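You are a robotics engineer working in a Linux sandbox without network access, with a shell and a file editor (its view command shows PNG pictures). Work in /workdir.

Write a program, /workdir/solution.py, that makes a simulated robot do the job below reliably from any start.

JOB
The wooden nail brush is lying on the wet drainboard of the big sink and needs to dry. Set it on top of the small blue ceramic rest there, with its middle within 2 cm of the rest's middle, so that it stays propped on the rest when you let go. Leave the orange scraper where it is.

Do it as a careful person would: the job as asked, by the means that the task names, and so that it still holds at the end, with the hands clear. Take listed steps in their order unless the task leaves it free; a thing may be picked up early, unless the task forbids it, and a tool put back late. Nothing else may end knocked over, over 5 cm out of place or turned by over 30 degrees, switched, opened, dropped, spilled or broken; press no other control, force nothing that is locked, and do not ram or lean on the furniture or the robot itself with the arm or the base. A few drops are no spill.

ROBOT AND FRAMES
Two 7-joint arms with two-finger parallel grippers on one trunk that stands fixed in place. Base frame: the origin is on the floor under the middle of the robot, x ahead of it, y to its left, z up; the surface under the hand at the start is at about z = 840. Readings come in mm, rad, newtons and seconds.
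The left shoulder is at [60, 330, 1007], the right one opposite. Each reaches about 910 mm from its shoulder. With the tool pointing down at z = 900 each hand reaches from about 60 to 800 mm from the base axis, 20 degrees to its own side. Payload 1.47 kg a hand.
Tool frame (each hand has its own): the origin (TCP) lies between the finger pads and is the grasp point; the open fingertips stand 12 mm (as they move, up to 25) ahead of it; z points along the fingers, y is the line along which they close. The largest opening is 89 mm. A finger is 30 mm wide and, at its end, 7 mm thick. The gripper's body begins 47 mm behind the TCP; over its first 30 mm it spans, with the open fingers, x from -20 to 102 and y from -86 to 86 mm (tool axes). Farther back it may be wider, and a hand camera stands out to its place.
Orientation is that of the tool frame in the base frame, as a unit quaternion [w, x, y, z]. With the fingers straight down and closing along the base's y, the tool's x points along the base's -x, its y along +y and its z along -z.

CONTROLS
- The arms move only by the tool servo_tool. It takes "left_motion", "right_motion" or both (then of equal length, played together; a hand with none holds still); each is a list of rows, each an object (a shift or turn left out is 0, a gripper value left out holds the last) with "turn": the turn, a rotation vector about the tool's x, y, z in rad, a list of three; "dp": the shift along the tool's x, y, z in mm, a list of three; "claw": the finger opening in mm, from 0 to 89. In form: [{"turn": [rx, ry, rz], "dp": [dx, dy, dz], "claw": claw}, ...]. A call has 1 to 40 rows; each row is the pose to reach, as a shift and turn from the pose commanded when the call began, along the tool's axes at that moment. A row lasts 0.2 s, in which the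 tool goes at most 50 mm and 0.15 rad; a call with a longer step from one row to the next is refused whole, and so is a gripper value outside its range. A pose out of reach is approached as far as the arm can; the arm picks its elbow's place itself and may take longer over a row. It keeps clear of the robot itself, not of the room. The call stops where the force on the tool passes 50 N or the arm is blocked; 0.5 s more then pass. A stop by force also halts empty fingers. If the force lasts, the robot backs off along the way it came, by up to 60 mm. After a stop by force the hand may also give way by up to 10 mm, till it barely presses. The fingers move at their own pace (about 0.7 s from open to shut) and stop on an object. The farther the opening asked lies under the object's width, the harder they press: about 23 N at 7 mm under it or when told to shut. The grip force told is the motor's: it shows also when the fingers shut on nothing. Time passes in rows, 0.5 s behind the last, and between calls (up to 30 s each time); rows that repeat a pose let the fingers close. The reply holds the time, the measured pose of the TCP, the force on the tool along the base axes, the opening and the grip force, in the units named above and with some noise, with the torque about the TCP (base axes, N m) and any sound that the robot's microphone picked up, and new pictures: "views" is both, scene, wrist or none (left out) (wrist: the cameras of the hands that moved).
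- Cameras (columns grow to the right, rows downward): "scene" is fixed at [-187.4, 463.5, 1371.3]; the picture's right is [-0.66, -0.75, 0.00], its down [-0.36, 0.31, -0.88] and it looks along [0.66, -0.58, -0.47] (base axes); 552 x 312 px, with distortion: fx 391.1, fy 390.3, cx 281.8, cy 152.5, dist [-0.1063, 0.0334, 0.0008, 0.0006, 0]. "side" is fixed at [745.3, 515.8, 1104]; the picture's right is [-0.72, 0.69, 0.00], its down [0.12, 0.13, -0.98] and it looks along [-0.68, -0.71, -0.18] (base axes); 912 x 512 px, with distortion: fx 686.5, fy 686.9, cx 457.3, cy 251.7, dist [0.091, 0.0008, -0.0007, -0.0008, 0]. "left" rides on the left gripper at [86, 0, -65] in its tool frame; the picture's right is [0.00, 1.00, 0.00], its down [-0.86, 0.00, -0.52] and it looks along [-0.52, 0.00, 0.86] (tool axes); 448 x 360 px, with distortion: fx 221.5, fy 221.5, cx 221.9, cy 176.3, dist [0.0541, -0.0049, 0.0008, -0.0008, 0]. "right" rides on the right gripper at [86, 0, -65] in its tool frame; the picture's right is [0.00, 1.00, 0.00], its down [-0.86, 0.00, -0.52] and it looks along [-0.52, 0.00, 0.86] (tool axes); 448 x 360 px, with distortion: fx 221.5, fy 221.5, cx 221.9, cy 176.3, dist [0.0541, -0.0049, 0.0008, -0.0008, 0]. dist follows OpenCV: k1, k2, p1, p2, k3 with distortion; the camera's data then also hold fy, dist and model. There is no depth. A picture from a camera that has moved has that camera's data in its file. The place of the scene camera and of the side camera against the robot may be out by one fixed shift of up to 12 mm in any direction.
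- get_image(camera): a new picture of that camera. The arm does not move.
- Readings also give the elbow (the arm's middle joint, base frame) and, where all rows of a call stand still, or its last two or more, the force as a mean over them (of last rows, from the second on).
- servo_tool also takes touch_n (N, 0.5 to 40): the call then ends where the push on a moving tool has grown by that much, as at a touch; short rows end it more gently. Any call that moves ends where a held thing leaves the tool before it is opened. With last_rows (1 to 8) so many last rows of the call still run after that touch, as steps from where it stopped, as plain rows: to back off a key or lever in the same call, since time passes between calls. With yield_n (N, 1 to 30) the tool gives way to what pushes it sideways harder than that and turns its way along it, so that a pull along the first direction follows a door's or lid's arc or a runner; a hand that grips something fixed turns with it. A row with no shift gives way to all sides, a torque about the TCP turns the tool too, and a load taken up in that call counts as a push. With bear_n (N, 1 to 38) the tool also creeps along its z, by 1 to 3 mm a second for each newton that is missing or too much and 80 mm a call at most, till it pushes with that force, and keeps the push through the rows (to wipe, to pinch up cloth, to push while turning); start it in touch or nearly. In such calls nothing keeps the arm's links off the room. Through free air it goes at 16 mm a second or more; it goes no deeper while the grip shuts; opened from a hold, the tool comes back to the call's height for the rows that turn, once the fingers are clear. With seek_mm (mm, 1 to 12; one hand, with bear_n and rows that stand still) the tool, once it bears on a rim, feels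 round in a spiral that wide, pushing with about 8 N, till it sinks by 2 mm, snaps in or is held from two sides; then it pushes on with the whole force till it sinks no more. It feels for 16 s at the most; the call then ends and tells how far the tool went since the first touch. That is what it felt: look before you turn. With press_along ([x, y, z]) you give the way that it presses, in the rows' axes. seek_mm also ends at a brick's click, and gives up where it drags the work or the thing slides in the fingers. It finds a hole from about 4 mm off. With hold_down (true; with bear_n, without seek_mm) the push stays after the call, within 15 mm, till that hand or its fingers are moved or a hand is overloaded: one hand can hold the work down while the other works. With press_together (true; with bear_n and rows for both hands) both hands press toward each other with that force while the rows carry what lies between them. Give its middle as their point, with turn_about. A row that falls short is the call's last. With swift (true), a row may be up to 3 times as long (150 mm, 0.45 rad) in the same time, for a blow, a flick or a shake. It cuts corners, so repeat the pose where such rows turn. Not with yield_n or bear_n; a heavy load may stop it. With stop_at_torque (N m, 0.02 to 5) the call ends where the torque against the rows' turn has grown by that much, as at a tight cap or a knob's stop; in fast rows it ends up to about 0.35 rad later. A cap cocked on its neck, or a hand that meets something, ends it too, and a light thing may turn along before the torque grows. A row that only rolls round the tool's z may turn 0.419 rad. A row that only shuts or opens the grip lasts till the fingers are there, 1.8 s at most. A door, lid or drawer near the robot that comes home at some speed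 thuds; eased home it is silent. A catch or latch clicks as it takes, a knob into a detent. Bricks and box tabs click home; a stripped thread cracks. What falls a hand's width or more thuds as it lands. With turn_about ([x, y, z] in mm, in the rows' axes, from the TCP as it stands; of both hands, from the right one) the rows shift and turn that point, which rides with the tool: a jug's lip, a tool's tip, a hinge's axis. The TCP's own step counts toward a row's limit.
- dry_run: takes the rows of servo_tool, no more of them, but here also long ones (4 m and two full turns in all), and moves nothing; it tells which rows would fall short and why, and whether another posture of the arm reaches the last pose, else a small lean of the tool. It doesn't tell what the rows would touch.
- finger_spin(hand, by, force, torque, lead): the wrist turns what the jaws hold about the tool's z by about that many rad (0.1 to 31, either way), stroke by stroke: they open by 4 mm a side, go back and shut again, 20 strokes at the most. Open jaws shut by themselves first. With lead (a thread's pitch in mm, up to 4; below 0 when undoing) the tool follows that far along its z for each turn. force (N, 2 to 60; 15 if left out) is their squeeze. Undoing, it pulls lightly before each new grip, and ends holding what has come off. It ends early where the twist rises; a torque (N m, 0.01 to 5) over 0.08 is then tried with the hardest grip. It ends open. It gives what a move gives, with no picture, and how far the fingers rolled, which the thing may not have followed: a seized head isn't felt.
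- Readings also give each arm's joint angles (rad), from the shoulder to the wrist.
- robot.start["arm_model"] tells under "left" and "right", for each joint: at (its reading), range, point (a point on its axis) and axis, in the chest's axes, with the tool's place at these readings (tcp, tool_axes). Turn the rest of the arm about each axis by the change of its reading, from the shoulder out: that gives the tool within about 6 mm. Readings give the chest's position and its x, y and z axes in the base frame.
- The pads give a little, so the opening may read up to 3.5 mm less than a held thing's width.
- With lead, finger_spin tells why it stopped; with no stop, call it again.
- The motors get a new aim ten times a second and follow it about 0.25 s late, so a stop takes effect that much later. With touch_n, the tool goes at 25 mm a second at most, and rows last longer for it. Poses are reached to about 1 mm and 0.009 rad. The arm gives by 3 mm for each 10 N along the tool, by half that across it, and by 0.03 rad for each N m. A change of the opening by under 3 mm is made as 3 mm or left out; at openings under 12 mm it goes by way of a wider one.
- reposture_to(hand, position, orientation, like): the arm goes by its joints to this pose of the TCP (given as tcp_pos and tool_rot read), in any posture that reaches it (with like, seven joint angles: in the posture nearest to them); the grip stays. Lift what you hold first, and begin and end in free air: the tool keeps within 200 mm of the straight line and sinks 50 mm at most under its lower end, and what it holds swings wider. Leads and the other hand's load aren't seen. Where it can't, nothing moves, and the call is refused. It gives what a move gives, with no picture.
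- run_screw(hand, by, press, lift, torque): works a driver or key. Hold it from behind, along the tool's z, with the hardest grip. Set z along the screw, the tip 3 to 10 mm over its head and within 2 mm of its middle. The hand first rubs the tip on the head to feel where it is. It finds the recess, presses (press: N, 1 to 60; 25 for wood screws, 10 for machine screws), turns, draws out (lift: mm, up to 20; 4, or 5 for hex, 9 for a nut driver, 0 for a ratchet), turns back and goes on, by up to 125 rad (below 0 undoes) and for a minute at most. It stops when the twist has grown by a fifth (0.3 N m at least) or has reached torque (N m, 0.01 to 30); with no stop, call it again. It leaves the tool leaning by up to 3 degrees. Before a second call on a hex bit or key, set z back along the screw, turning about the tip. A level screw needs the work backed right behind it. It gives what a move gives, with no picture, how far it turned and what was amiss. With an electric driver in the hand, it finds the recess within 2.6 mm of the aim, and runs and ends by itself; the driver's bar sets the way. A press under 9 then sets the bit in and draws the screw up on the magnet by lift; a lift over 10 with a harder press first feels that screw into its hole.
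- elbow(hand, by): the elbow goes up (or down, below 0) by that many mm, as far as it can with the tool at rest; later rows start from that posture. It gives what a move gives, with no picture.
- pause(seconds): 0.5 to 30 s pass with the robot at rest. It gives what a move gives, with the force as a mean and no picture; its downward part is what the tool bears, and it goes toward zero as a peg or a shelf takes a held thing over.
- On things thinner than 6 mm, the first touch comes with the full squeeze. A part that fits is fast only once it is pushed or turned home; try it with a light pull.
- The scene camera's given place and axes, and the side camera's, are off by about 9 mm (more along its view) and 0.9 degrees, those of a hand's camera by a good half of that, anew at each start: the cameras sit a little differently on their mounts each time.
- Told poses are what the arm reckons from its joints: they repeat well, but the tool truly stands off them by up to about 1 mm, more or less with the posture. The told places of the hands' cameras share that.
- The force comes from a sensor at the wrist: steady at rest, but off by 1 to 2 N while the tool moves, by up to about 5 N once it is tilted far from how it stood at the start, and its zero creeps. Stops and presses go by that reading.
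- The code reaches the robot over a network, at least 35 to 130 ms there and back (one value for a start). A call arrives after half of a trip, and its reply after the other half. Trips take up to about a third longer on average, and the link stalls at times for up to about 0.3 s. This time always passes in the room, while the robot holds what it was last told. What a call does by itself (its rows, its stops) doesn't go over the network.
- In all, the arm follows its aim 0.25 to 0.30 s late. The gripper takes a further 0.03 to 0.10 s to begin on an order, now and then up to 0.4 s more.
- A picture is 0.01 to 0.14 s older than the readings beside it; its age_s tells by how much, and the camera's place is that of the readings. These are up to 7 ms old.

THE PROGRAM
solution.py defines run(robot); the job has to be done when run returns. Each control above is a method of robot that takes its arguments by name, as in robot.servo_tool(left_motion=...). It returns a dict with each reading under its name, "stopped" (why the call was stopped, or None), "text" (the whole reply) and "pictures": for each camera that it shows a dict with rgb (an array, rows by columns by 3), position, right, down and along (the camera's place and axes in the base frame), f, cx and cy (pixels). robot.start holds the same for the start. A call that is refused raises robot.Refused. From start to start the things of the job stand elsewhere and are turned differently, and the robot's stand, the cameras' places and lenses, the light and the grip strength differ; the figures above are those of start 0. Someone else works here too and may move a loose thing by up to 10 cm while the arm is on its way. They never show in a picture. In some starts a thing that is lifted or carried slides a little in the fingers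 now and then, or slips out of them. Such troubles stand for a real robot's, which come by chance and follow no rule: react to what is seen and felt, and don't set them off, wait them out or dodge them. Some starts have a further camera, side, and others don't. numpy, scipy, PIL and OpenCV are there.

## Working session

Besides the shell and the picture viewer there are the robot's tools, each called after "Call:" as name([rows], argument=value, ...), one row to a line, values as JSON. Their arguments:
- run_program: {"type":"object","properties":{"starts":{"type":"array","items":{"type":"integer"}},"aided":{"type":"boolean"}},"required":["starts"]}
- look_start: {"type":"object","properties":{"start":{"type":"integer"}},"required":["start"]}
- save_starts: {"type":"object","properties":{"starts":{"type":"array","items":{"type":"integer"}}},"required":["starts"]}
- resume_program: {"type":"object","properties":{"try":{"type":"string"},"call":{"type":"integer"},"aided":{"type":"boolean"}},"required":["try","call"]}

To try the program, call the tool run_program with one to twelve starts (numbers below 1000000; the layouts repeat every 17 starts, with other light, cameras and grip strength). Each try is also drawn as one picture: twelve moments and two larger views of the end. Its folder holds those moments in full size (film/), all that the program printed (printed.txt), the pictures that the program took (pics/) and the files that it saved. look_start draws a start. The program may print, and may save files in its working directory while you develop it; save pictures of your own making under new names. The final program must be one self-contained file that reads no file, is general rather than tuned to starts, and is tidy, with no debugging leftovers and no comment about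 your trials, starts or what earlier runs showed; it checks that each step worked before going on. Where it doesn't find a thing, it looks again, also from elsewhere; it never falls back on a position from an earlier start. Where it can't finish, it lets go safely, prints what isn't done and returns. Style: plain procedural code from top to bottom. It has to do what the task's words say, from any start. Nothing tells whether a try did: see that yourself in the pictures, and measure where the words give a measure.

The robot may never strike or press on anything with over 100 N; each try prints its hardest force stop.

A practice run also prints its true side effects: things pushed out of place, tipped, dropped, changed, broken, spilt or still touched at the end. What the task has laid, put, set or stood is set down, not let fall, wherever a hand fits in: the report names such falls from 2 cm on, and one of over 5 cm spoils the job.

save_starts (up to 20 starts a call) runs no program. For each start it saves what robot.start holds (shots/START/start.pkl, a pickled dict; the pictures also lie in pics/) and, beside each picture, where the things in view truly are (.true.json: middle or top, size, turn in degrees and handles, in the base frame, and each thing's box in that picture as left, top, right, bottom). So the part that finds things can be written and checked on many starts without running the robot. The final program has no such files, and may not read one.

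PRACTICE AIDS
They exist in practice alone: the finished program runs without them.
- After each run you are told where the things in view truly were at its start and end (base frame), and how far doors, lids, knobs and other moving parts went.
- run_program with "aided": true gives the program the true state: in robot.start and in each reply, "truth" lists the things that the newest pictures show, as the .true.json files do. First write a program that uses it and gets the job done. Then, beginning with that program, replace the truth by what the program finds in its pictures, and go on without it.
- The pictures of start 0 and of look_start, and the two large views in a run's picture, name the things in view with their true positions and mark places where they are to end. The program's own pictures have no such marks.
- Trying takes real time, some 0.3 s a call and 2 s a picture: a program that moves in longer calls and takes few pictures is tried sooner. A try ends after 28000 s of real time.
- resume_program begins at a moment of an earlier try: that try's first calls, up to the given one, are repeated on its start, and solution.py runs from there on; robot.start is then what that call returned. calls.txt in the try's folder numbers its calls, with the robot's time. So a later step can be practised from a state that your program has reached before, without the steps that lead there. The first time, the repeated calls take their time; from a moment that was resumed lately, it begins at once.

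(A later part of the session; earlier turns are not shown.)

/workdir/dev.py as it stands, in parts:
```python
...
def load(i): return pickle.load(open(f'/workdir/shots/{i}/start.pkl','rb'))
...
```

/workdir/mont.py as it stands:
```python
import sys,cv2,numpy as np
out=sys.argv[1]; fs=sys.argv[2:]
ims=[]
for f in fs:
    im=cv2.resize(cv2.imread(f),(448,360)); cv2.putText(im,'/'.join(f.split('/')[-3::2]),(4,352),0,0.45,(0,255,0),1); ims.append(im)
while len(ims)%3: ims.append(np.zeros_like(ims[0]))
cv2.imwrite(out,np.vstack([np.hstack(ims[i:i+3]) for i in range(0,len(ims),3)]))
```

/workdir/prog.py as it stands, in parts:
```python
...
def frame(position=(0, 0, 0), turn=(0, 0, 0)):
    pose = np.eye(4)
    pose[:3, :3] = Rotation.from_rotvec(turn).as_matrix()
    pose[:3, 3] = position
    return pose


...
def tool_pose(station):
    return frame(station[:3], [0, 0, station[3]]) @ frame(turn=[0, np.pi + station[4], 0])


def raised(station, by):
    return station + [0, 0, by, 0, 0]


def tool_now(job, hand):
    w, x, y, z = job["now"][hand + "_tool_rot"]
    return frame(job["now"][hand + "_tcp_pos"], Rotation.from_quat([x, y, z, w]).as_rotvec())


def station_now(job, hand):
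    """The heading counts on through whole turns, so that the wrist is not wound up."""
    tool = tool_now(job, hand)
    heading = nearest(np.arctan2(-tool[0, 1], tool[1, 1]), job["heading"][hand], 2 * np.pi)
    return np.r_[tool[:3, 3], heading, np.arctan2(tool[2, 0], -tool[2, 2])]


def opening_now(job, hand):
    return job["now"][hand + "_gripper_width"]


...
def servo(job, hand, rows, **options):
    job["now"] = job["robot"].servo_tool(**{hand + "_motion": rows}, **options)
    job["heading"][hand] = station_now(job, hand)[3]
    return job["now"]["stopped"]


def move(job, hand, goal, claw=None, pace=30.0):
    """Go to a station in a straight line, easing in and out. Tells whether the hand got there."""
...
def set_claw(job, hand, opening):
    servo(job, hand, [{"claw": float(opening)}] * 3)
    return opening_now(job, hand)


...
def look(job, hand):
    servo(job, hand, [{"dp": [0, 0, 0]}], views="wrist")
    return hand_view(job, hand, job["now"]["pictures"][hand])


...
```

View /workdir/v/m.png

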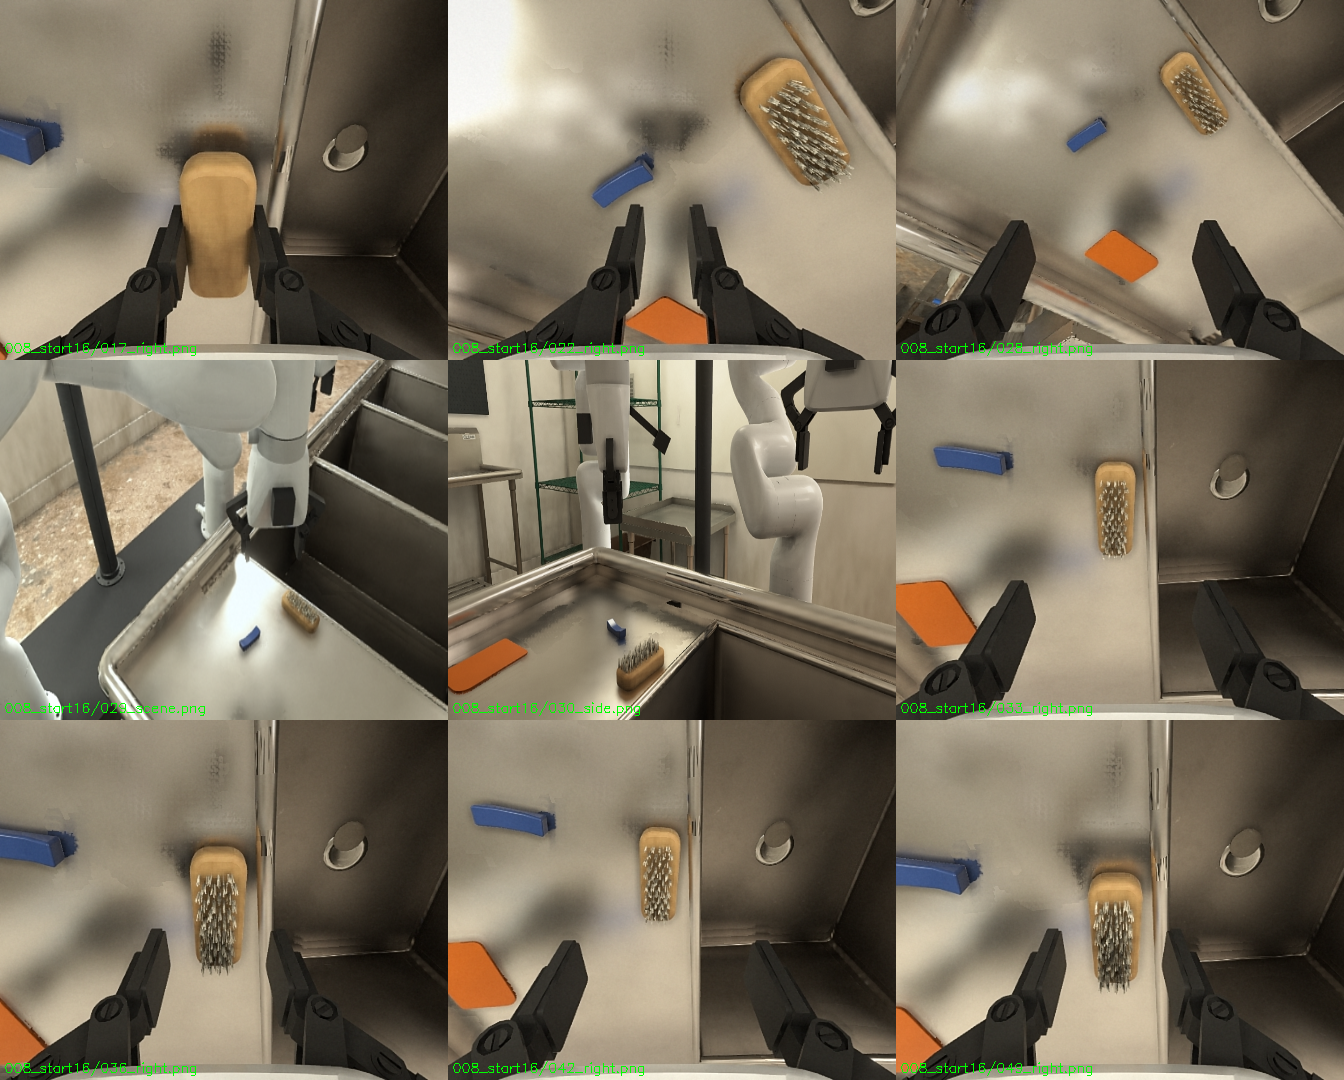

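```bash
cd /workdir && for i in 3 5 12 14 15; do echo "=== $i"; grep -v "fixed\|mount" runs/008_start$i/log.txt | cut -c1-190; done
```

```text
=== 3
    board [231.5 224. ] 0.0 0.33
    spot_brush hand [504.2  37.5 865.4] h-1.9 tilt3.9 ERR [-4.8  2.5  1.6] -1.9 truetilt 0 q0.98
    spot_brush hand [510.   32.7 863.4] h-0.0 tilt0.7 ERR [ 1.  -2.3 -0.4] -0.0 truetilt 0 q0.91
    spot_rest hand None q0.00
    spot_rest hand [ 294.9 -131.2  839.9] h-78.9 tilt0.0 ERR [ 0.9 -1.2  0.2] 0.1 truetilt 0 q0.96
    board [233.  225.5] 0.0 0.42
    spot_brush hand [508.6  35.8 862.5] h-0.5 tilt0.1 ERR [-0.4  0.8 -1.3] -0.5 truetilt 0 q0.99
    spot_rest hand [ 293.7 -129.1  839.8] h-80.8 tilt0.0 ERR [-0.3  0.9  0.1] -1.8 truetilt 0 q0.69
[7.3] get_ready ('left', array([508.6 ,  35.83, 878.45,  -0.01,  -0.  ]))
    spot_brush hand [508.3  35.1 861.4] h0.1 tilt2.0 ERR [-0.7  0.1 -2.4] 0.1 truetilt 0 q0.98
    spot_brush hand [508.4  34.9 863.4] h0.2 tilt0.8 ERR [-0.6 -0.1 -0.4] 0.2 truetilt 0 q1.00
    spot_brush hand [508.4  34.7 863.5] h0.2 tilt0.5 ERR [-0.6 -0.3 -0.3] 0.2 truetilt 0 q1.00
    hold True [ 0.2 -0.1 16.8] pitch 0.8 w 36.0 [508.6  35.4 863.4] h0.1 tilt0.5 ERR [-0.4 -0.6 -0.4] 0.1 truetilt 0
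[20.4] pick_up True
[20.4] choose_placing (array([ 293.77, -125.23,  895.26,    0.02,   -0.01]), 'room', array([9.6]), 'off', array([-6. , -0. , 38.5]), 'phi', 80)
[24.8] carry True
    hold True [-0.  -0.1 17. ] pitch 0.5 w 36.0 [ 360.4 -124.8  907.3] h1.0 tilt0.2 ERR [ 0.4  0.2 -0.5] -0.0 truetilt 0
    spot_rest hand [ 293.4 -130.   839.6] h-78.6 tilt0.0 ERR [-0.6 -0.  -0.1] 0.4 truetilt 0 q0.79
[25.6] choose_placing (array([ 292.05, -124.07,  895.11,    0.02,   -0.01]), 'room', array([10.6]), 'off', array([-6. , -0. , 38.5]), 'phi', 80)
[27.2] carry True
    hold True [-0.1 -0.1 17.1] pitch 0.4 w 36.0 [ 291.9 -124.5  891.5] h1.7 tilt0.3 ERR [-0.1 -0.5 -0.3] -0.3 truetilt 0
    spot_rest hand None q0.00
   [32.6] stopped: stopped in row 10 (left hand): the force on the tool changed by as much as was asked; the commanded pose now l [ 292.3  -123.8   895.2     0.03   -0.01]
    hold True [-0.1 -0.1 17.1] pitch 0.5 w 36.0 [ 292.5 -123.8  878.1] h1.6 tilt0.2 ERR [-0.5  0.2 -0.7] -0.4 truetilt 0
[33.4] lower_onto_rest True
[35.5] let_go True
    spot_brush hand [ 292.1 -123.7  877.3] h1.8 tilt1.7 ERR [-0.9  0.3 -1.5] -0.2 truetilt 0 q1.00
    spot_rest hand None q0.00
[42.9] stays_on_rest True
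The brush lies on the rest.
=== 5
    board [206.5 272. ] 0.0 0.6
    spot_brush hand [280.1 229.3 866.4] h-0.3 tilt1.8 ERR [-3.9 -0.7  2.6] -0.3 truetilt 0 q0.77
    spot_brush hand None q0.00
    spot_rest hand [304.7 171.  840. ] h-1.6 tilt0.0 ERR [-4.3  4.   0.3] -5.6 truetilt 0 q0.33
    spot_rest hand None q0.00
    board [208. 272.] 0.3 0.58
    spot_brush hand [282.9 226.8 869.1] h-1.5 tilt1.8 ERR [-1.1 -3.2  5.3] -1.5 truetilt 0 q0.63
    spot_rest hand [310.1 166.6 840. ] h3.8 tilt0.0 ERR [ 1.1 -0.4  0.3] -0.2 truetilt 0 q0.90
[5.3] get_ready ('right', array([280.06, 229.28, 882.43,  -0.  ,  -0.  ]))
    spot_brush hand [284.7 230.1 863. ] h-0.4 tilt1.6 ERR [ 0.7  0.1 -0.8] -0.4 truetilt 0 q1.00
    spot_brush hand [342.  216.8 863.8] h0.0 tilt0.6 ERR [ 0.   0.8 -0. ] 0.0 truetilt 0 q0.98
The brush is not where it was, or the way to it is blocked; looking again.
[12.1] pick_up False
[14.4] get_ready ('right', array([342.01, 216.75, 879.76,   0.  ,  -0.  ]))
    spot_brush hand [342.1 216.7 863.5] h-0.2 tilt1.1 ERR [ 0.1  0.7 -0.3] -0.2 truetilt 0 q1.00
    spot_brush hand [341.8 216.8 863.4] h0.1 tilt0.5 ERR [-0.2  0.8 -0.4] 0.1 truetilt 0 q1.00
    spot_brush hand [341.4 216.9 863.6] h-0.0 tilt0.3 ERR [-0.6  0.9 -0.2] -0.0 truetilt 0 q1.00
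    hold True [ 0.3 -0.1 16.4] pitch -0.4 w 35.9 [341.5 217.  863.4] h0.1 tilt0.4 ERR [-0.5 -0.  -0.4] 0.1 truetilt 0
[26.3] pick_up True
[26.3] choose_placing (array([310.45, 166.74, 894.85,   0.07,   0.01]), 'room', array([55.5]), 'off', array([-0. ,  0. , 38.5]), 'phi', 0)
[29.2] carry True
    hold True [ 0.3 -0.  16.3] pitch -0.2 w 35.9 [375.8 171.6 908.3] h3.8 tilt0.3 ERR [-0.2  0.6 -0.5] -0.2 truetilt 0
    spot_rest hand [309.3 167.6 839.4] h3.5 tilt0.0 ERR [ 0.3  0.6 -0.3] -0.5 truetilt 0 q0.97
[30.0] choose_placing (array([309.64, 167.6 , 894.25,   0.06,   0.  ]), 'room', array([54.2]), 'off', array([-0. ,  0. , 38.5]), 'phi', 0)
[31.7] carry True
    hold True [ 0.3 -0.1 16.4] pitch -0.3 w 35.9 [309.5 167.1 892.2] h3.3 tilt0.3 ERR [ 0.5  0.1 -0.6] 0.3 truetilt 1
    spot_rest hand None q0.00
   [37.2] stopped: stopped in row 9 (right hand): the force on the tool changed by as much as was asked; the commanded pose now l [309.9  168.1  895.     0.07   0.  ]
    hold True [ 0.3 -0.1 16.3] pitch -0.3 w 35.9 [309.6 168.  878.7] h3.8 tilt0.3 ERR [-0.4 -0.  -0.1] -0.2 truetilt 0
[38.0] lower_onto_rest True
[40.3] let_go True
    spot_brush hand [310.4 168.  878.2] h3.7 tilt1.0 ERR [ 0.4 -0.  -0.6] -0.3 truetilt 0 q1.00
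    spot_rest hand None q0.00
[48.0] stays_on_rest True
The brush lies on the rest.
=== 12
    board [230. 172.] 0.0 0.47
    spot_brush hand [335.3  -2.3 856.3] h-0.2 tilt0.4 ERR [-1.7 -1.3 -7.5] -0.2 truetilt 0 q0.97
    spot_brush hand [336.7  -2.9 864.7] h1.3 tilt2.7 ERR [-0.3 -1.9  0.9] 1.3 truetilt 0 q0.98
    spot_rest hand [ 383.  -186.2  840. ] h5.9 tilt0.0 ERR [-3.   0.8  0.3] -0.1 truetilt 0 q0.72
    spot_rest hand [ 385.6 -188.1  840. ] h5.1 tilt0.0 ERR [-0.4 -1.1  0.3] -0.9 truetilt 0 q0.92
    board [230. 173.] 0.0 0.5
    spot_brush hand [336.3  -1.  859.5] h-0.3 tilt4.2 ERR [-0.7  0.  -4.3] -0.3 truetilt 0 q1.00
    spot_rest hand [ 384.6 -187.4  840.1] h5.9 tilt0.0 ERR [-1.4 -0.4  0.4] -0.1 truetilt 0 q0.71
[6.5] get_ready ('left', array([336.29,  -0.99, 875.54,  -0.01,  -0.  ]))
    spot_brush hand [337.   -1.4 863.6] h-0.1 tilt1.0 ERR [-0.  -0.4 -0.2] -0.1 truetilt 0 q1.00
    spot_brush hand [336.8  -1.4 864.5] h-0.0 tilt0.4 ERR [-0.2 -0.4  0.7] -0.0 truetilt 0 q0.98
    spot_brush hand [336.9  -1.3 864.2] h-0.1 tilt0.2 ERR [-0.1 -0.3  0.4] -0.1 truetilt 0 q0.99
    hold True [-0.2 -0.  16.7] pitch 0.2 w 35.8 [336.9  -1.3 864.2] h-0.2 tilt0.2 ERR [-0.1 -0.3  0.4] -0.2 truetilt 0
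[19.2] pick_up True
[19.2] choose_placing (array([ 388.09, -184.84,  895.22,    0.09,   -0.  ]), 'room', array([2.]), 'off', array([ 3. ,  3. , 38.5]), 'phi', 0)
[23.6] carry True
    hold True [-0.4 -0.  16.8] pitch -0.2 w 35.8 [ 453.5 -180.   908.5] h5.1 tilt0.5 ERR [-0.5  0.   0.7] 0.1 truetilt 0
    spot_rest hand [ 385.6 -187.5  839.9] h5.7 tilt0.0 ERR [-0.4 -0.5  0.2] -0.3 truetilt 0 q0.98
[24.4] choose_placing (array([ 384.99, -184.5 ,  895.29,    0.1 ,    0.  ]), 'room', array([2.2]), 'off', array([-0. ,  3. , 38.5]), 'phi', 0)
[25.9] carry True
    hold True [-0.4 -0.  16.9] pitch -0.2 w 35.8 [ 385.8 -184.3  892.6] h5.6 tilt0.2 ERR [-0.2 -0.3 -0.2] -0.4 truetilt 0
    spot_rest hand None q0.00
   [31.2] stopped: stopped in row 10 (left hand): the force on the tool changed by as much as was asked; the commanded pose now l [ 385.6 -185.   896.     0.1    0. ]
    hold True [-0.5  0.  17. ] pitch -0.3 w 35.8 [ 385.6 -184.6  878.9] h5.8 tilt0.3 ERR [-0.4  0.4  0.1] -0.2 truetilt 0
[32.0] lower_onto_rest True
[34.2] let_go True
    spot_brush hand [ 385.8 -184.7  877.1] h6.3 tilt1.8 ERR [ 0.8  0.3 -1.7] 0.3 truetilt 0 q0.94
    spot_rest hand None q0.00
[42.0] stays_on_rest True
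The brush lies on the rest.
=== 14
    board [603. 277.] -44.4 0.41
    spot_brush hand [542.5 111.7 851.8] h-42.6 tilt0.6 ERR [  5.5   1.7 -12. ] 2.4 truetilt 0 q0.88
    spot_brush hand [538.3 111.1 863. ] h-44.7 tilt0.2 ERR [ 1.3  1.1 -0.8] 0.3 truetilt 0 q0.91
    spot_rest hand [ 497.4 -126.9  840. ] h76.4 tilt0.0 ERR [-3.6  5.1  0.3] 1.4 truetilt 0 q0.96
    spot_rest hand None q0.00
    board [597. 283.] -44.9 0.46
    spot_brush hand [534.3 111.3 865. ] h-46.7 tilt2.8 ERR [-2.7  1.3  1.2] -1.7 truetilt 0 q0.93
    spot_rest hand [ 500.3 -131.3  839.8] h76.2 tilt0.0 ERR [-0.7  0.7  0.1] 1.2 truetilt 0 q0.82
[8.6] get_ready ('left', array([534.28, 111.28, 881.02,   2.33,  -0.  ]))
    spot_brush hand [537.5 108.7 863.4] h-44.5 tilt0.9 ERR [ 0.5 -1.3 -0.4] 0.5 truetilt 0 q0.94
    spot_brush hand [492.6  81.7 863.2] h-41.7 tilt2.4 ERR [ 0.6 -1.3 -0.6] 0.3 truetilt 0 q0.57
The brush is not where it was, or the way to it is blocked; looking again.
[19.3] pick_up False
[22.1] get_ready ('left', array([492.59,  81.69, 879.23,   2.41,  -0.  ]))
    spot_brush hand [492.8  81.8 863.5] h-41.9 tilt1.6 ERR [ 0.8 -1.2 -0.3] 0.1 truetilt 0 q0.98
    spot_brush hand [492.3  82.9 863.1] h-41.7 tilt0.5 ERR [ 0.3 -0.1 -0.7] 0.3 truetilt 0 q0.96
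    spot_brush hand [492.6  82.8 863.9] h-41.6 tilt0.4 ERR [ 0.6 -0.2  0.1] 0.4 truetilt 0 q0.89
    hold True [-1.  -0.1 15.9] pitch 0.1 w 36.1 [491.8  82.6 863.7] h138.0 tilt0.2 ERR [-0.2 -0.4 -0.1] 0.0 truetilt 0
[34.2] pick_up True
[34.2] choose_placing (array([ 503.83, -120.41,  894.2 ,    2.38,   -0.  ]), 'room', array([8.5]), 'off', array([12. ,  0. , 38.5]), 'phi', 60)
[39.0] carry True
    hold True [-1.4 -0.2 15.9] pitch 0.4 w 36.1 [455.8 -73.6 907.7] h136.5 tilt0.7 ERR [-0.2  0.4 -0.1] 0.5 truetilt 1
    spot_rest hand [ 501.3 -132.5  839.4] h75.0 tilt0.0 ERR [ 0.3 -0.5 -0.3] 0.0 truetilt 0 q0.92
[39.9] choose_placing (array([ 505.35, -122.15,  893.88,    2.36,   -0.01]), 'room', array([8.5]), 'off', array([12. ,  0. , 38.5]), 'phi', 60)
[41.5] carry True
    hold True [-1.3 -0.1 16.1] pitch 0.2 w 36.1 [ 504.1 -121.8  892.2] h135.0 tilt0.4 ERR [ 0.1  0.2 -0.6] 0.0 truetilt 0
    spot_rest hand None q0.00
   [46.9] stopped: stopped in row 9 (left hand): the force on the tool changed by as much as was asked; the commanded pose now li [ 505.7  -122.5   894.5     2.36    0.  ]
    hold True [-1.  -0.1 15.9] pitch 0.2 w 36.1 [ 505.1 -121.7  878.6] h134.9 tilt0.3 ERR [ 0.1  0.3 -0.2] -0.1 truetilt 1
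[47.8] lower_onto_rest True
[50.0] let_go True
    spot_brush hand [ 505.1 -122.6  878.3] h-45.2 tilt2.5 ERR [ 0.1 -0.6 -0.5] -0.2 truetilt 0 q0.96
    spot_rest hand None q0.00
[57.8] stays_on_rest True
The brush lies on the rest.
=== 15
    board [234. 221.] 0.3 0.43
    spot_brush hand [351.2 -95.8 863.2] h-2.0 tilt3.7 ERR [ 1.2 -0.8 -0.6] -2.0 truetilt 0 q0.96
    spot_brush hand [350.9 -96.1 863.9] h-0.8 tilt0.8 ERR [ 0.9 -1.1  0.1] -0.8 truetilt 0 q0.97
    spot_rest hand [819.3 -93.2 840. ] h64.9 tilt0.0 ERR [0.3 0.8 0.3] -0.1 truetilt 0 q0.62
    spot_rest hand [819.4 -96.8 840. ] h66.6 tilt0.0 ERR [ 0.4 -2.8  0.3] 1.6 truetilt 0 q0.94
    board [234. 221.] 0.3 0.49
    spot_brush hand [350.4 -95.3 864.8] h-1.4 tilt2.7 ERR [ 0.4 -0.3  1. ] -1.4 truetilt 0 q0.95
    spot_rest hand [819.9 -95.6 840. ] h65.0 tilt0.0 ERR [ 0.9 -1.6  0.3] 0.0 truetilt 0 q0.88
[7.9] get_ready ('right', array([357.94, -95.48, 878.35,  -0.02,   0.62]))
    spot_brush hand [349.4 -95.2 862.2] h0.2 tilt4.3 ERR [-0.6 -0.2 -1.6] 0.2 truetilt 0 q0.99
    spot_brush hand None q0.00
The brush is not where it was, or the way to it is blocked; looking again.
[14.7] pick_up False
    spot_brush hand None q0.00
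    spot_brush hand [ 423.6 -116.7  860.4] h-1.7 tilt4.1 ERR [ 1.6 -0.7 -3.4] 0.3 truetilt 0 q1.00
[19.7] search True
[19.7] get_ready ('right', array([ 417.91, -116.53,  875.1 ,   -3.17,    0.45]))
    spot_brush hand [ 420.2 -115.8  860.2] h-1.5 tilt0.3 ERR [-1.8  0.2 -3.6] 0.5 truetilt 0 q0.93
    spot_brush hand [ 422.4 -116.3  864.3] h-1.5 tilt1.8 ERR [ 0.4 -0.3  0.5] 0.5 truetilt 0 q0.98
    spot_brush hand [ 422.4 -116.3  864.1] h-1.6 tilt1.6 ERR [ 0.4 -0.3  0.3] 0.4 truetilt 0 q0.98
    hold True [-1.4  0.  16. ] pitch -25.3 w 36.1 [ 422.3 -116.2  863.6] h178.5 tilt0.4 ERR [ 0.3 -0.2 -0.2] 0.5 truetilt 0
[41.0] pick_up True
[41.0] choose_placing (array([815.3 , -98.79, 893.57,  -2.53,   0.44]), 'room', array([9.7]), 'off', array([ 0. ,  0. , 38.5]), 'phi', -30)
[47.3] carry True
    hold True [-1.5  0.1 16.2] pitch -25.7 w 36.1 [ 753.7 -141.9  932.4] h-144.7 tilt0.5 ERR [-0.3 -0.9 -0.4] 0.3 truetilt 0
    spot_rest hand [818.8 -94.7 839.9] h64.8 tilt0.0 ERR [-0.2 -0.7  0.2] -0.2 truetilt 0 q0.92
[48.2] choose_placing (array([814.02, -97.78, 893.69,  -2.54,   0.45]), 'room', array([11.3]), 'off', array([ 0. ,  0. , 38.5]), 'phi', -30)
[50.2] carry True
    hold True [-1.3  0.  16. ] pitch -25.4 w 36.1 [818.1 -94.4 928.8] h-145.3 tilt0.3 ERR [ 0.1 -0.4 -0. ] -0.3 truetilt 0
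    spot_rest hand None q0.00
   [58.5] stopped: stopped in row 10 (right hand): the force on the tool changed by as much as was asked; the commanded pose now  [814.6  -97.5  893.8   -2.52   0.44]
    hold True [-1.1 -0.  15.6] pitch -24.7 w 36.1 [819.2 -94.2 879.2] h-145.0 tilt0.4 ERR [ 0.2 -0.2  0.4] 0.0 truetilt 0
[59.4] lower_onto_rest True
[61.7] let_go True
    spot_brush hand [819.4 -94.2 878.2] h35.4 tilt1.4 ERR [ 0.4 -0.2 -0.6] 0.4 truetilt 0 q0.94
    spot_rest hand None q0.00
[69.8] stays_on_rest True
The brush lies on the rest.
```

```bash
cd /workdir && cat prog.py > solution.py; cat >> solution.py <<'EOF'

def run(robot):
    np.set_printoptions(suppress=True)
    job = {"robot": robot, "now": robot.start, "heading": {"left": 0.0, "right": 0.0}}
    h="left"
    def show(t):
        servo(job,h,[{"dp":[0,0,0]}],views="both")
        print(t,np.round(tool_now(job,h)[:3,3],1),opening_now(job,h),[ (x['centre'],x['yaw'],x['tilt'],x['foot_top_z']) for x in job['now']['truth'] if x['name']=='nail brush'])
    s=station_now(job,h)
    move(job,h,raised(s,25)); move(job,h,s+[70,0,25,0,0]); show("up")
    a=np.radians(-50)
    print(servo(job,h,[{"turn":[a*k/10,0,0]} for k in range(1,11)],turn_about=[0,0,16])); show("rolled")
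    T=tool_now(job,h); d=T[:3,:3].T@[0,0,-1.]
    print(servo(job,h,[{"dp":(d*k*1.5).tolist()} for k in range(1,25)],touch_n=2.5)); show("down")
    set_claw(job,h,48); show("open")
    print(servo(job,h,[{"dp":[0,0,-4.*k]} for k in range(1,16)])); show("back")
    s=station_now(job,h); s[2]=1000; s[4]=0
    T=inv(tool_now(job,h))@tool_pose(s); rv=Rotation.from_matrix(T[:3,:3]).as_rotvec()
    servo(job,h,[{"dp":(T[:3,3]*k/12).tolist(),"turn":(rv*k/12).tolist(),"claw":89} for k in range(1,13)])
    r=robot.servo_tool(left_motion=[{"dp":[0,0,0]}],right_motion=[{"dp":[0,0,0]}],views="both")
    print([x for x in r['truth'] if x['name']=='nail brush'], r['pictures'].keys())
EOF
```

```text
(no output)
```

Call:
resume_program(try="runs/006_start0", call=14, aided=true)

```text
start 0: the program ran to its end; ended at 45 s after 13 calls; force stops 0; side effects: none; picture: runs/009_start0/film.png
truly, at the start (base frame, mm): nail brush middle [333.0, -35.0, 857.0], turned -180.0 degrees; chopstick rest middle [359.0, 134.0, 847.0], turned -17.0 degrees; dough scraper middle [549.0, 20.0, 841.0], turned 180.0 degrees
truly, at the end (base frame, mm): nail brush middle [403.0, -37.0, 857.0], turned -180.0 degrees; chopstick rest middle [359.0, 134.0, 847.0], turned -17.0 degrees; dough scraper middle [549.0, 20.0, 841.0], turned 180.0 degrees
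up [402.5 -36.  905.1] 36.0 [([403.0, -35.0, 882.0], -180.0, 1, [865.0, 899.0])]
None
rolled [402.2 -48.3 899.6] 36.0 [([402.0, -30.0, 885.0], -179.0, 50, [860.0, 910.0])]
stopped in row 18 (left hand): the force on the tool changed by as much as was asked; the commanded pose now lies on the row's line, as far along as the tool got
down [402.7 -47.9 876.5] 36.0 [([403.0, -30.0, 862.0], -179.0, 51, [837.0, 886.0])]
open [402.9 -48.  877. ] 48.0 [([403.0, -33.0, 861.0], -179.0, 56, [837.0, 885.0])]
None
back [403.6 -85.5 910.2] 47.2 [([403.0, -37.0, 857.0], -180.0, 77, [836.0, 879.0])]
[{'name': 'nail brush', 'centre': [403.0, -37.0, 857.0], 'size': [95.0, 36.0, 34.0], 'yaw': -180.0, 'tilt': 77, 'foot_top_z': [836.0, 879.0]}] dict_keys(['scene', 'right', 'left'])
```

```bash
cd /workdir && ls runs/009_start0/pics | grep png | tail -12; P=runs/009_start0/pics; python3 mont.py v/m.png $(ls $P/*.png | tail -9); tail -3 runs/009_start0/calls.txt
```

```text
022_scene.png
024_left.png
024_scene.png
026_left.png
026_scene.png
028_left.png
028_scene.png
030_left.png
030_scene.png
032_left.png
032_right.png
032_scene.png
25 40.9 s servo_tool
26 43.9 s servo_tool
27 44.7 s servo_tool
```

View /workdir/v/m.png

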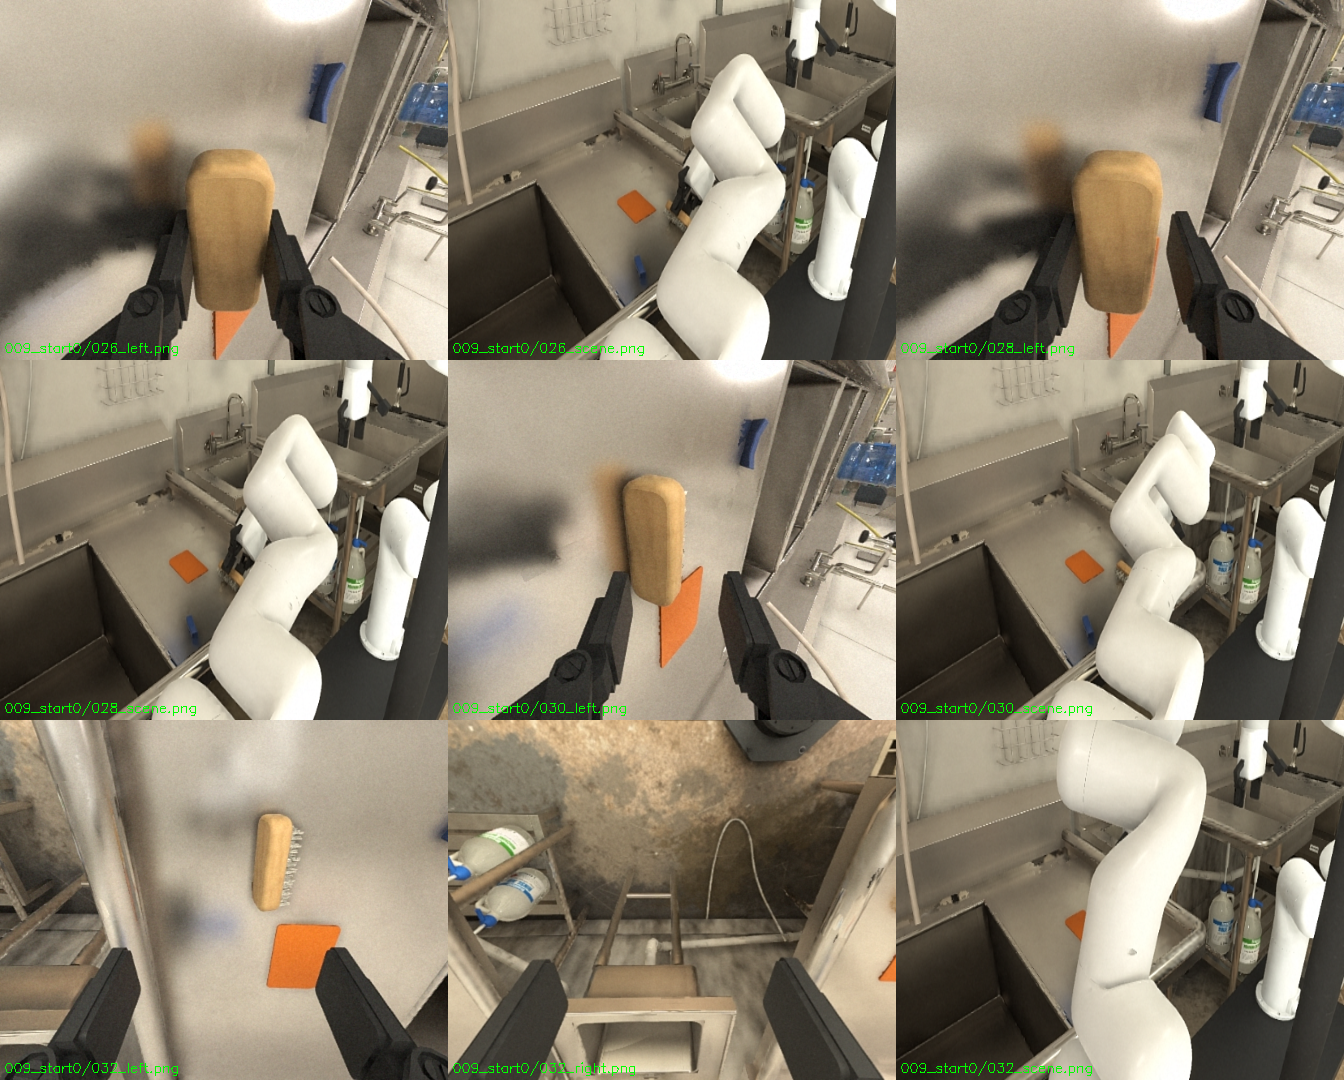

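```bash
cd /workdir && cat > collect.py <<'EOF'

def run(robot):
    import pickle
    np.set_printoptions(suppress=True)
    job = {"robot": robot, "now": robot.start, "heading": {"left": 0.0, "right": 0.0},"mounts":{}}
    h="left" if robot.start["left_tcp_pos"][2]<robot.start["right_tcp_pos"][2] else "right"
    job["board"]=frame([279,225.5,840]) if h=="left" else frame([221,225,840])
    if opening_now(job,h)<80: set_claw(job,h,89)
    out=[]; look(job,h)
    t=[x for x in job['now']['truth'] if x['name']=='nail brush'][0]; c=np.array(t['centre'])
    S=[(0,0,133,0,89),(0,0,60,0,58),(0,0,18,0,58),(0,0,60,0,58),(20,70,133,0,89),(20,-70,133,0,89),(-60,0,200,0,89),(60,0,133,0.8,89),(0,0,70,1.4,89),(0,-100,200,1.4,89),(0,0,133,-0.7,89),(-30,40,133,-1.2,89),(40,-120,240,0,89)]
    sg=1 if h=="left" else -1
    for dx,dy,dz,hd,cl in S:
        move(job,h,np.r_[c+[dx,dy,dz],hd*sg,0],cl,pace=20); v=look(job,h)
        out.append(dict(pic=job['now']['pictures'][h],pose=v['pose'],hidden=v['hidden'],tool=v['tool'],truth=job['now']['truth'],board=job['board']))
    for n in("scene","side"):
        try: r=robot.get_image(camera=n); out.append(dict(pic=r['pictures'][n],truth=r['truth'],board=job['board']))
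        except robot.Refused: pass
    pickle.dump(out,open('views.pkl','wb'))
EOF
cat prog.py collect.py > solution.py
```

```text
(no output)
```

Call:
resume_program(try="runs/009_start0", call=27, aided=true)

```text
start 0: the program ran to its end; ended at 88 s after 29 calls; force stops 0; side effects: none; picture: runs/010_start0/film.png
truly, at the start (base frame, mm): nail brush middle [333.0, -35.0, 857.0], turned -180.0 degrees; chopstick rest middle [359.0, 134.0, 847.0], turned -17.0 degrees; dough scraper middle [549.0, 20.0, 841.0], turned 180.0 degrees
truly, at the end (base frame, mm): nail brush middle [403.0, -34.0, 857.0], turned -180.0 degrees; chopstick rest middle [359.0, 134.0, 847.0], turned -17.0 degrees; dough scraper middle [549.0, 20.0, 841.0], turned 180.0 degrees
```

Call:
resume_program(try="runs/008_start16", call=23, aided=true)

```text
start 16: the program ran to its end; ended at 70 s after 29 calls; force stops 0; side effects: none; picture: runs/011_start16/film.png
truly, at the start (base frame, mm): nail brush middle [428.0, 181.0, 857.0], turned -180.0 degrees; chopstick rest middle [377.0, 64.0, 847.0], turned -104.0 degrees; dough scraper middle [570.0, -74.0, 841.0], turned 180.0 degrees
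truly, at the end (base frame, mm): nail brush middle [437.0, 182.0, 857.0], turned 174.0 degrees; chopstick rest middle [377.0, 64.0, 847.0], turned -104.0 degrees; dough scraper middle [570.0, -74.0, 841.0], turned 180.0 degrees
truly, parts that move: sanitize bay drain poppet slides from 0 (shut) to 22 (open) mm: -0 at the start, -0 to -0 on the way, -0 at the end
```

```bash
cd /workdir && cat > t3.py <<'EOF'
import pickle,cv2,numpy as np
for r in ('010_start0','011_start16'):
    V=pickle.load(open(f'runs/{r}/views.pkl','rb')); ims=[]
    for v in V:
        t=[x for x in v['truth'] if x['name']=='nail brush']
        print(r,t and (t[0]['centre'],t[0]['yaw'],t[0]['tilt']))
        im=v['pic']['rgb'][...,::-1]
        if t and 'box' in t[0]:
            b=t[0]['box']; c=((b[0]+b[2])//2,(b[1]+b[3])//2); s=int(max(b[2]-b[0],b[3]-b[1])*1.3)
            im=cv2.getRectSubPix(np.ascontiguousarray(im),(s,s),(float(c[0]),float(c[1])))
        ims.append(cv2.resize(im,(256,256),interpolation=cv2.INTER_CUBIC))
    cv2.imwrite(f'v/{r}.png',np.vstack([np.hstack(ims[i:i+5]) for i in range(0,15,5)]))
EOF
python3 t3.py
```

```text
010_start0 ([403.0, -34.0, 857.0], -180.0, 77)
010_start0 ([403.0, -34.0, 857.0], -180.0, 77)
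010_start0 ([403.0, -34.0, 857.0], -180.0, 77)
010_start0 ([403.0, -34.0, 857.0], -180.0, 77)
010_start0 ([403.0, -34.0, 857.0], -180.0, 77)
010_start0 ([403.0, -34.0, 857.0], -180.0, 77)
010_start0 ([403.0, -34.0, 857.0], -180.0, 77)
010_start0 ([403.0, -34.0, 857.0], -180.0, 77)
010_start0 ([403.0, -34.0, 857.0], -180.0, 77)
010_start0 ([403.0, -34.0, 857.0], -180.0, 77)
010_start0 ([403.0, -34.0, 857.0], -180.0, 77)
010_start0 ([403.0, -34.0, 857.0], -180.0, 77)
010_start0 ([403.0, -34.0, 857.0], -180.0, 77)
010_start0 ([403.0, -34.0, 857.0], -180.0, 77)
010_start0 ([403.0, -34.0, 857.0], -180.0, 77)
011_start16 ([437.0, 182.0, 857.0], 174.0, 180)
011_start16 ([437.0, 182.0, 857.0], 174.0, 180)
011_start16 ([437.0, 182.0, 857.0], 174.0, 180)
011_start16 ([437.0, 182.0, 857.0], 174.0, 180)
011_start16 ([437.0, 182.0, 857.0], 174.0, 180)
011_start16 ([437.0, 182.0, 857.0], 174.0, 180)
011_start16 ([437.0, 182.0, 857.0], 174.0, 180)
011_start16 ([437.0, 182.0, 857.0], 174.0, 180)
011_start16 ([437.0, 182.0, 857.0], 174.0, 180)
011_start16 ([437.0, 182.0, 857.0], 174.0, 180)
011_start16 ([437.0, 182.0, 857.0], 174.0, 180)
011_start16 ([437.0, 182.0, 857.0], 174.0, 180)
011_start16 ([437.0, 182.0, 857.0], 174.0, 180)
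011_start16 ([437.0, 182.0, 857.0], 174.0, 180)
011_start16 ([437.0, 182.0, 857.0], 174.0, 180)
```

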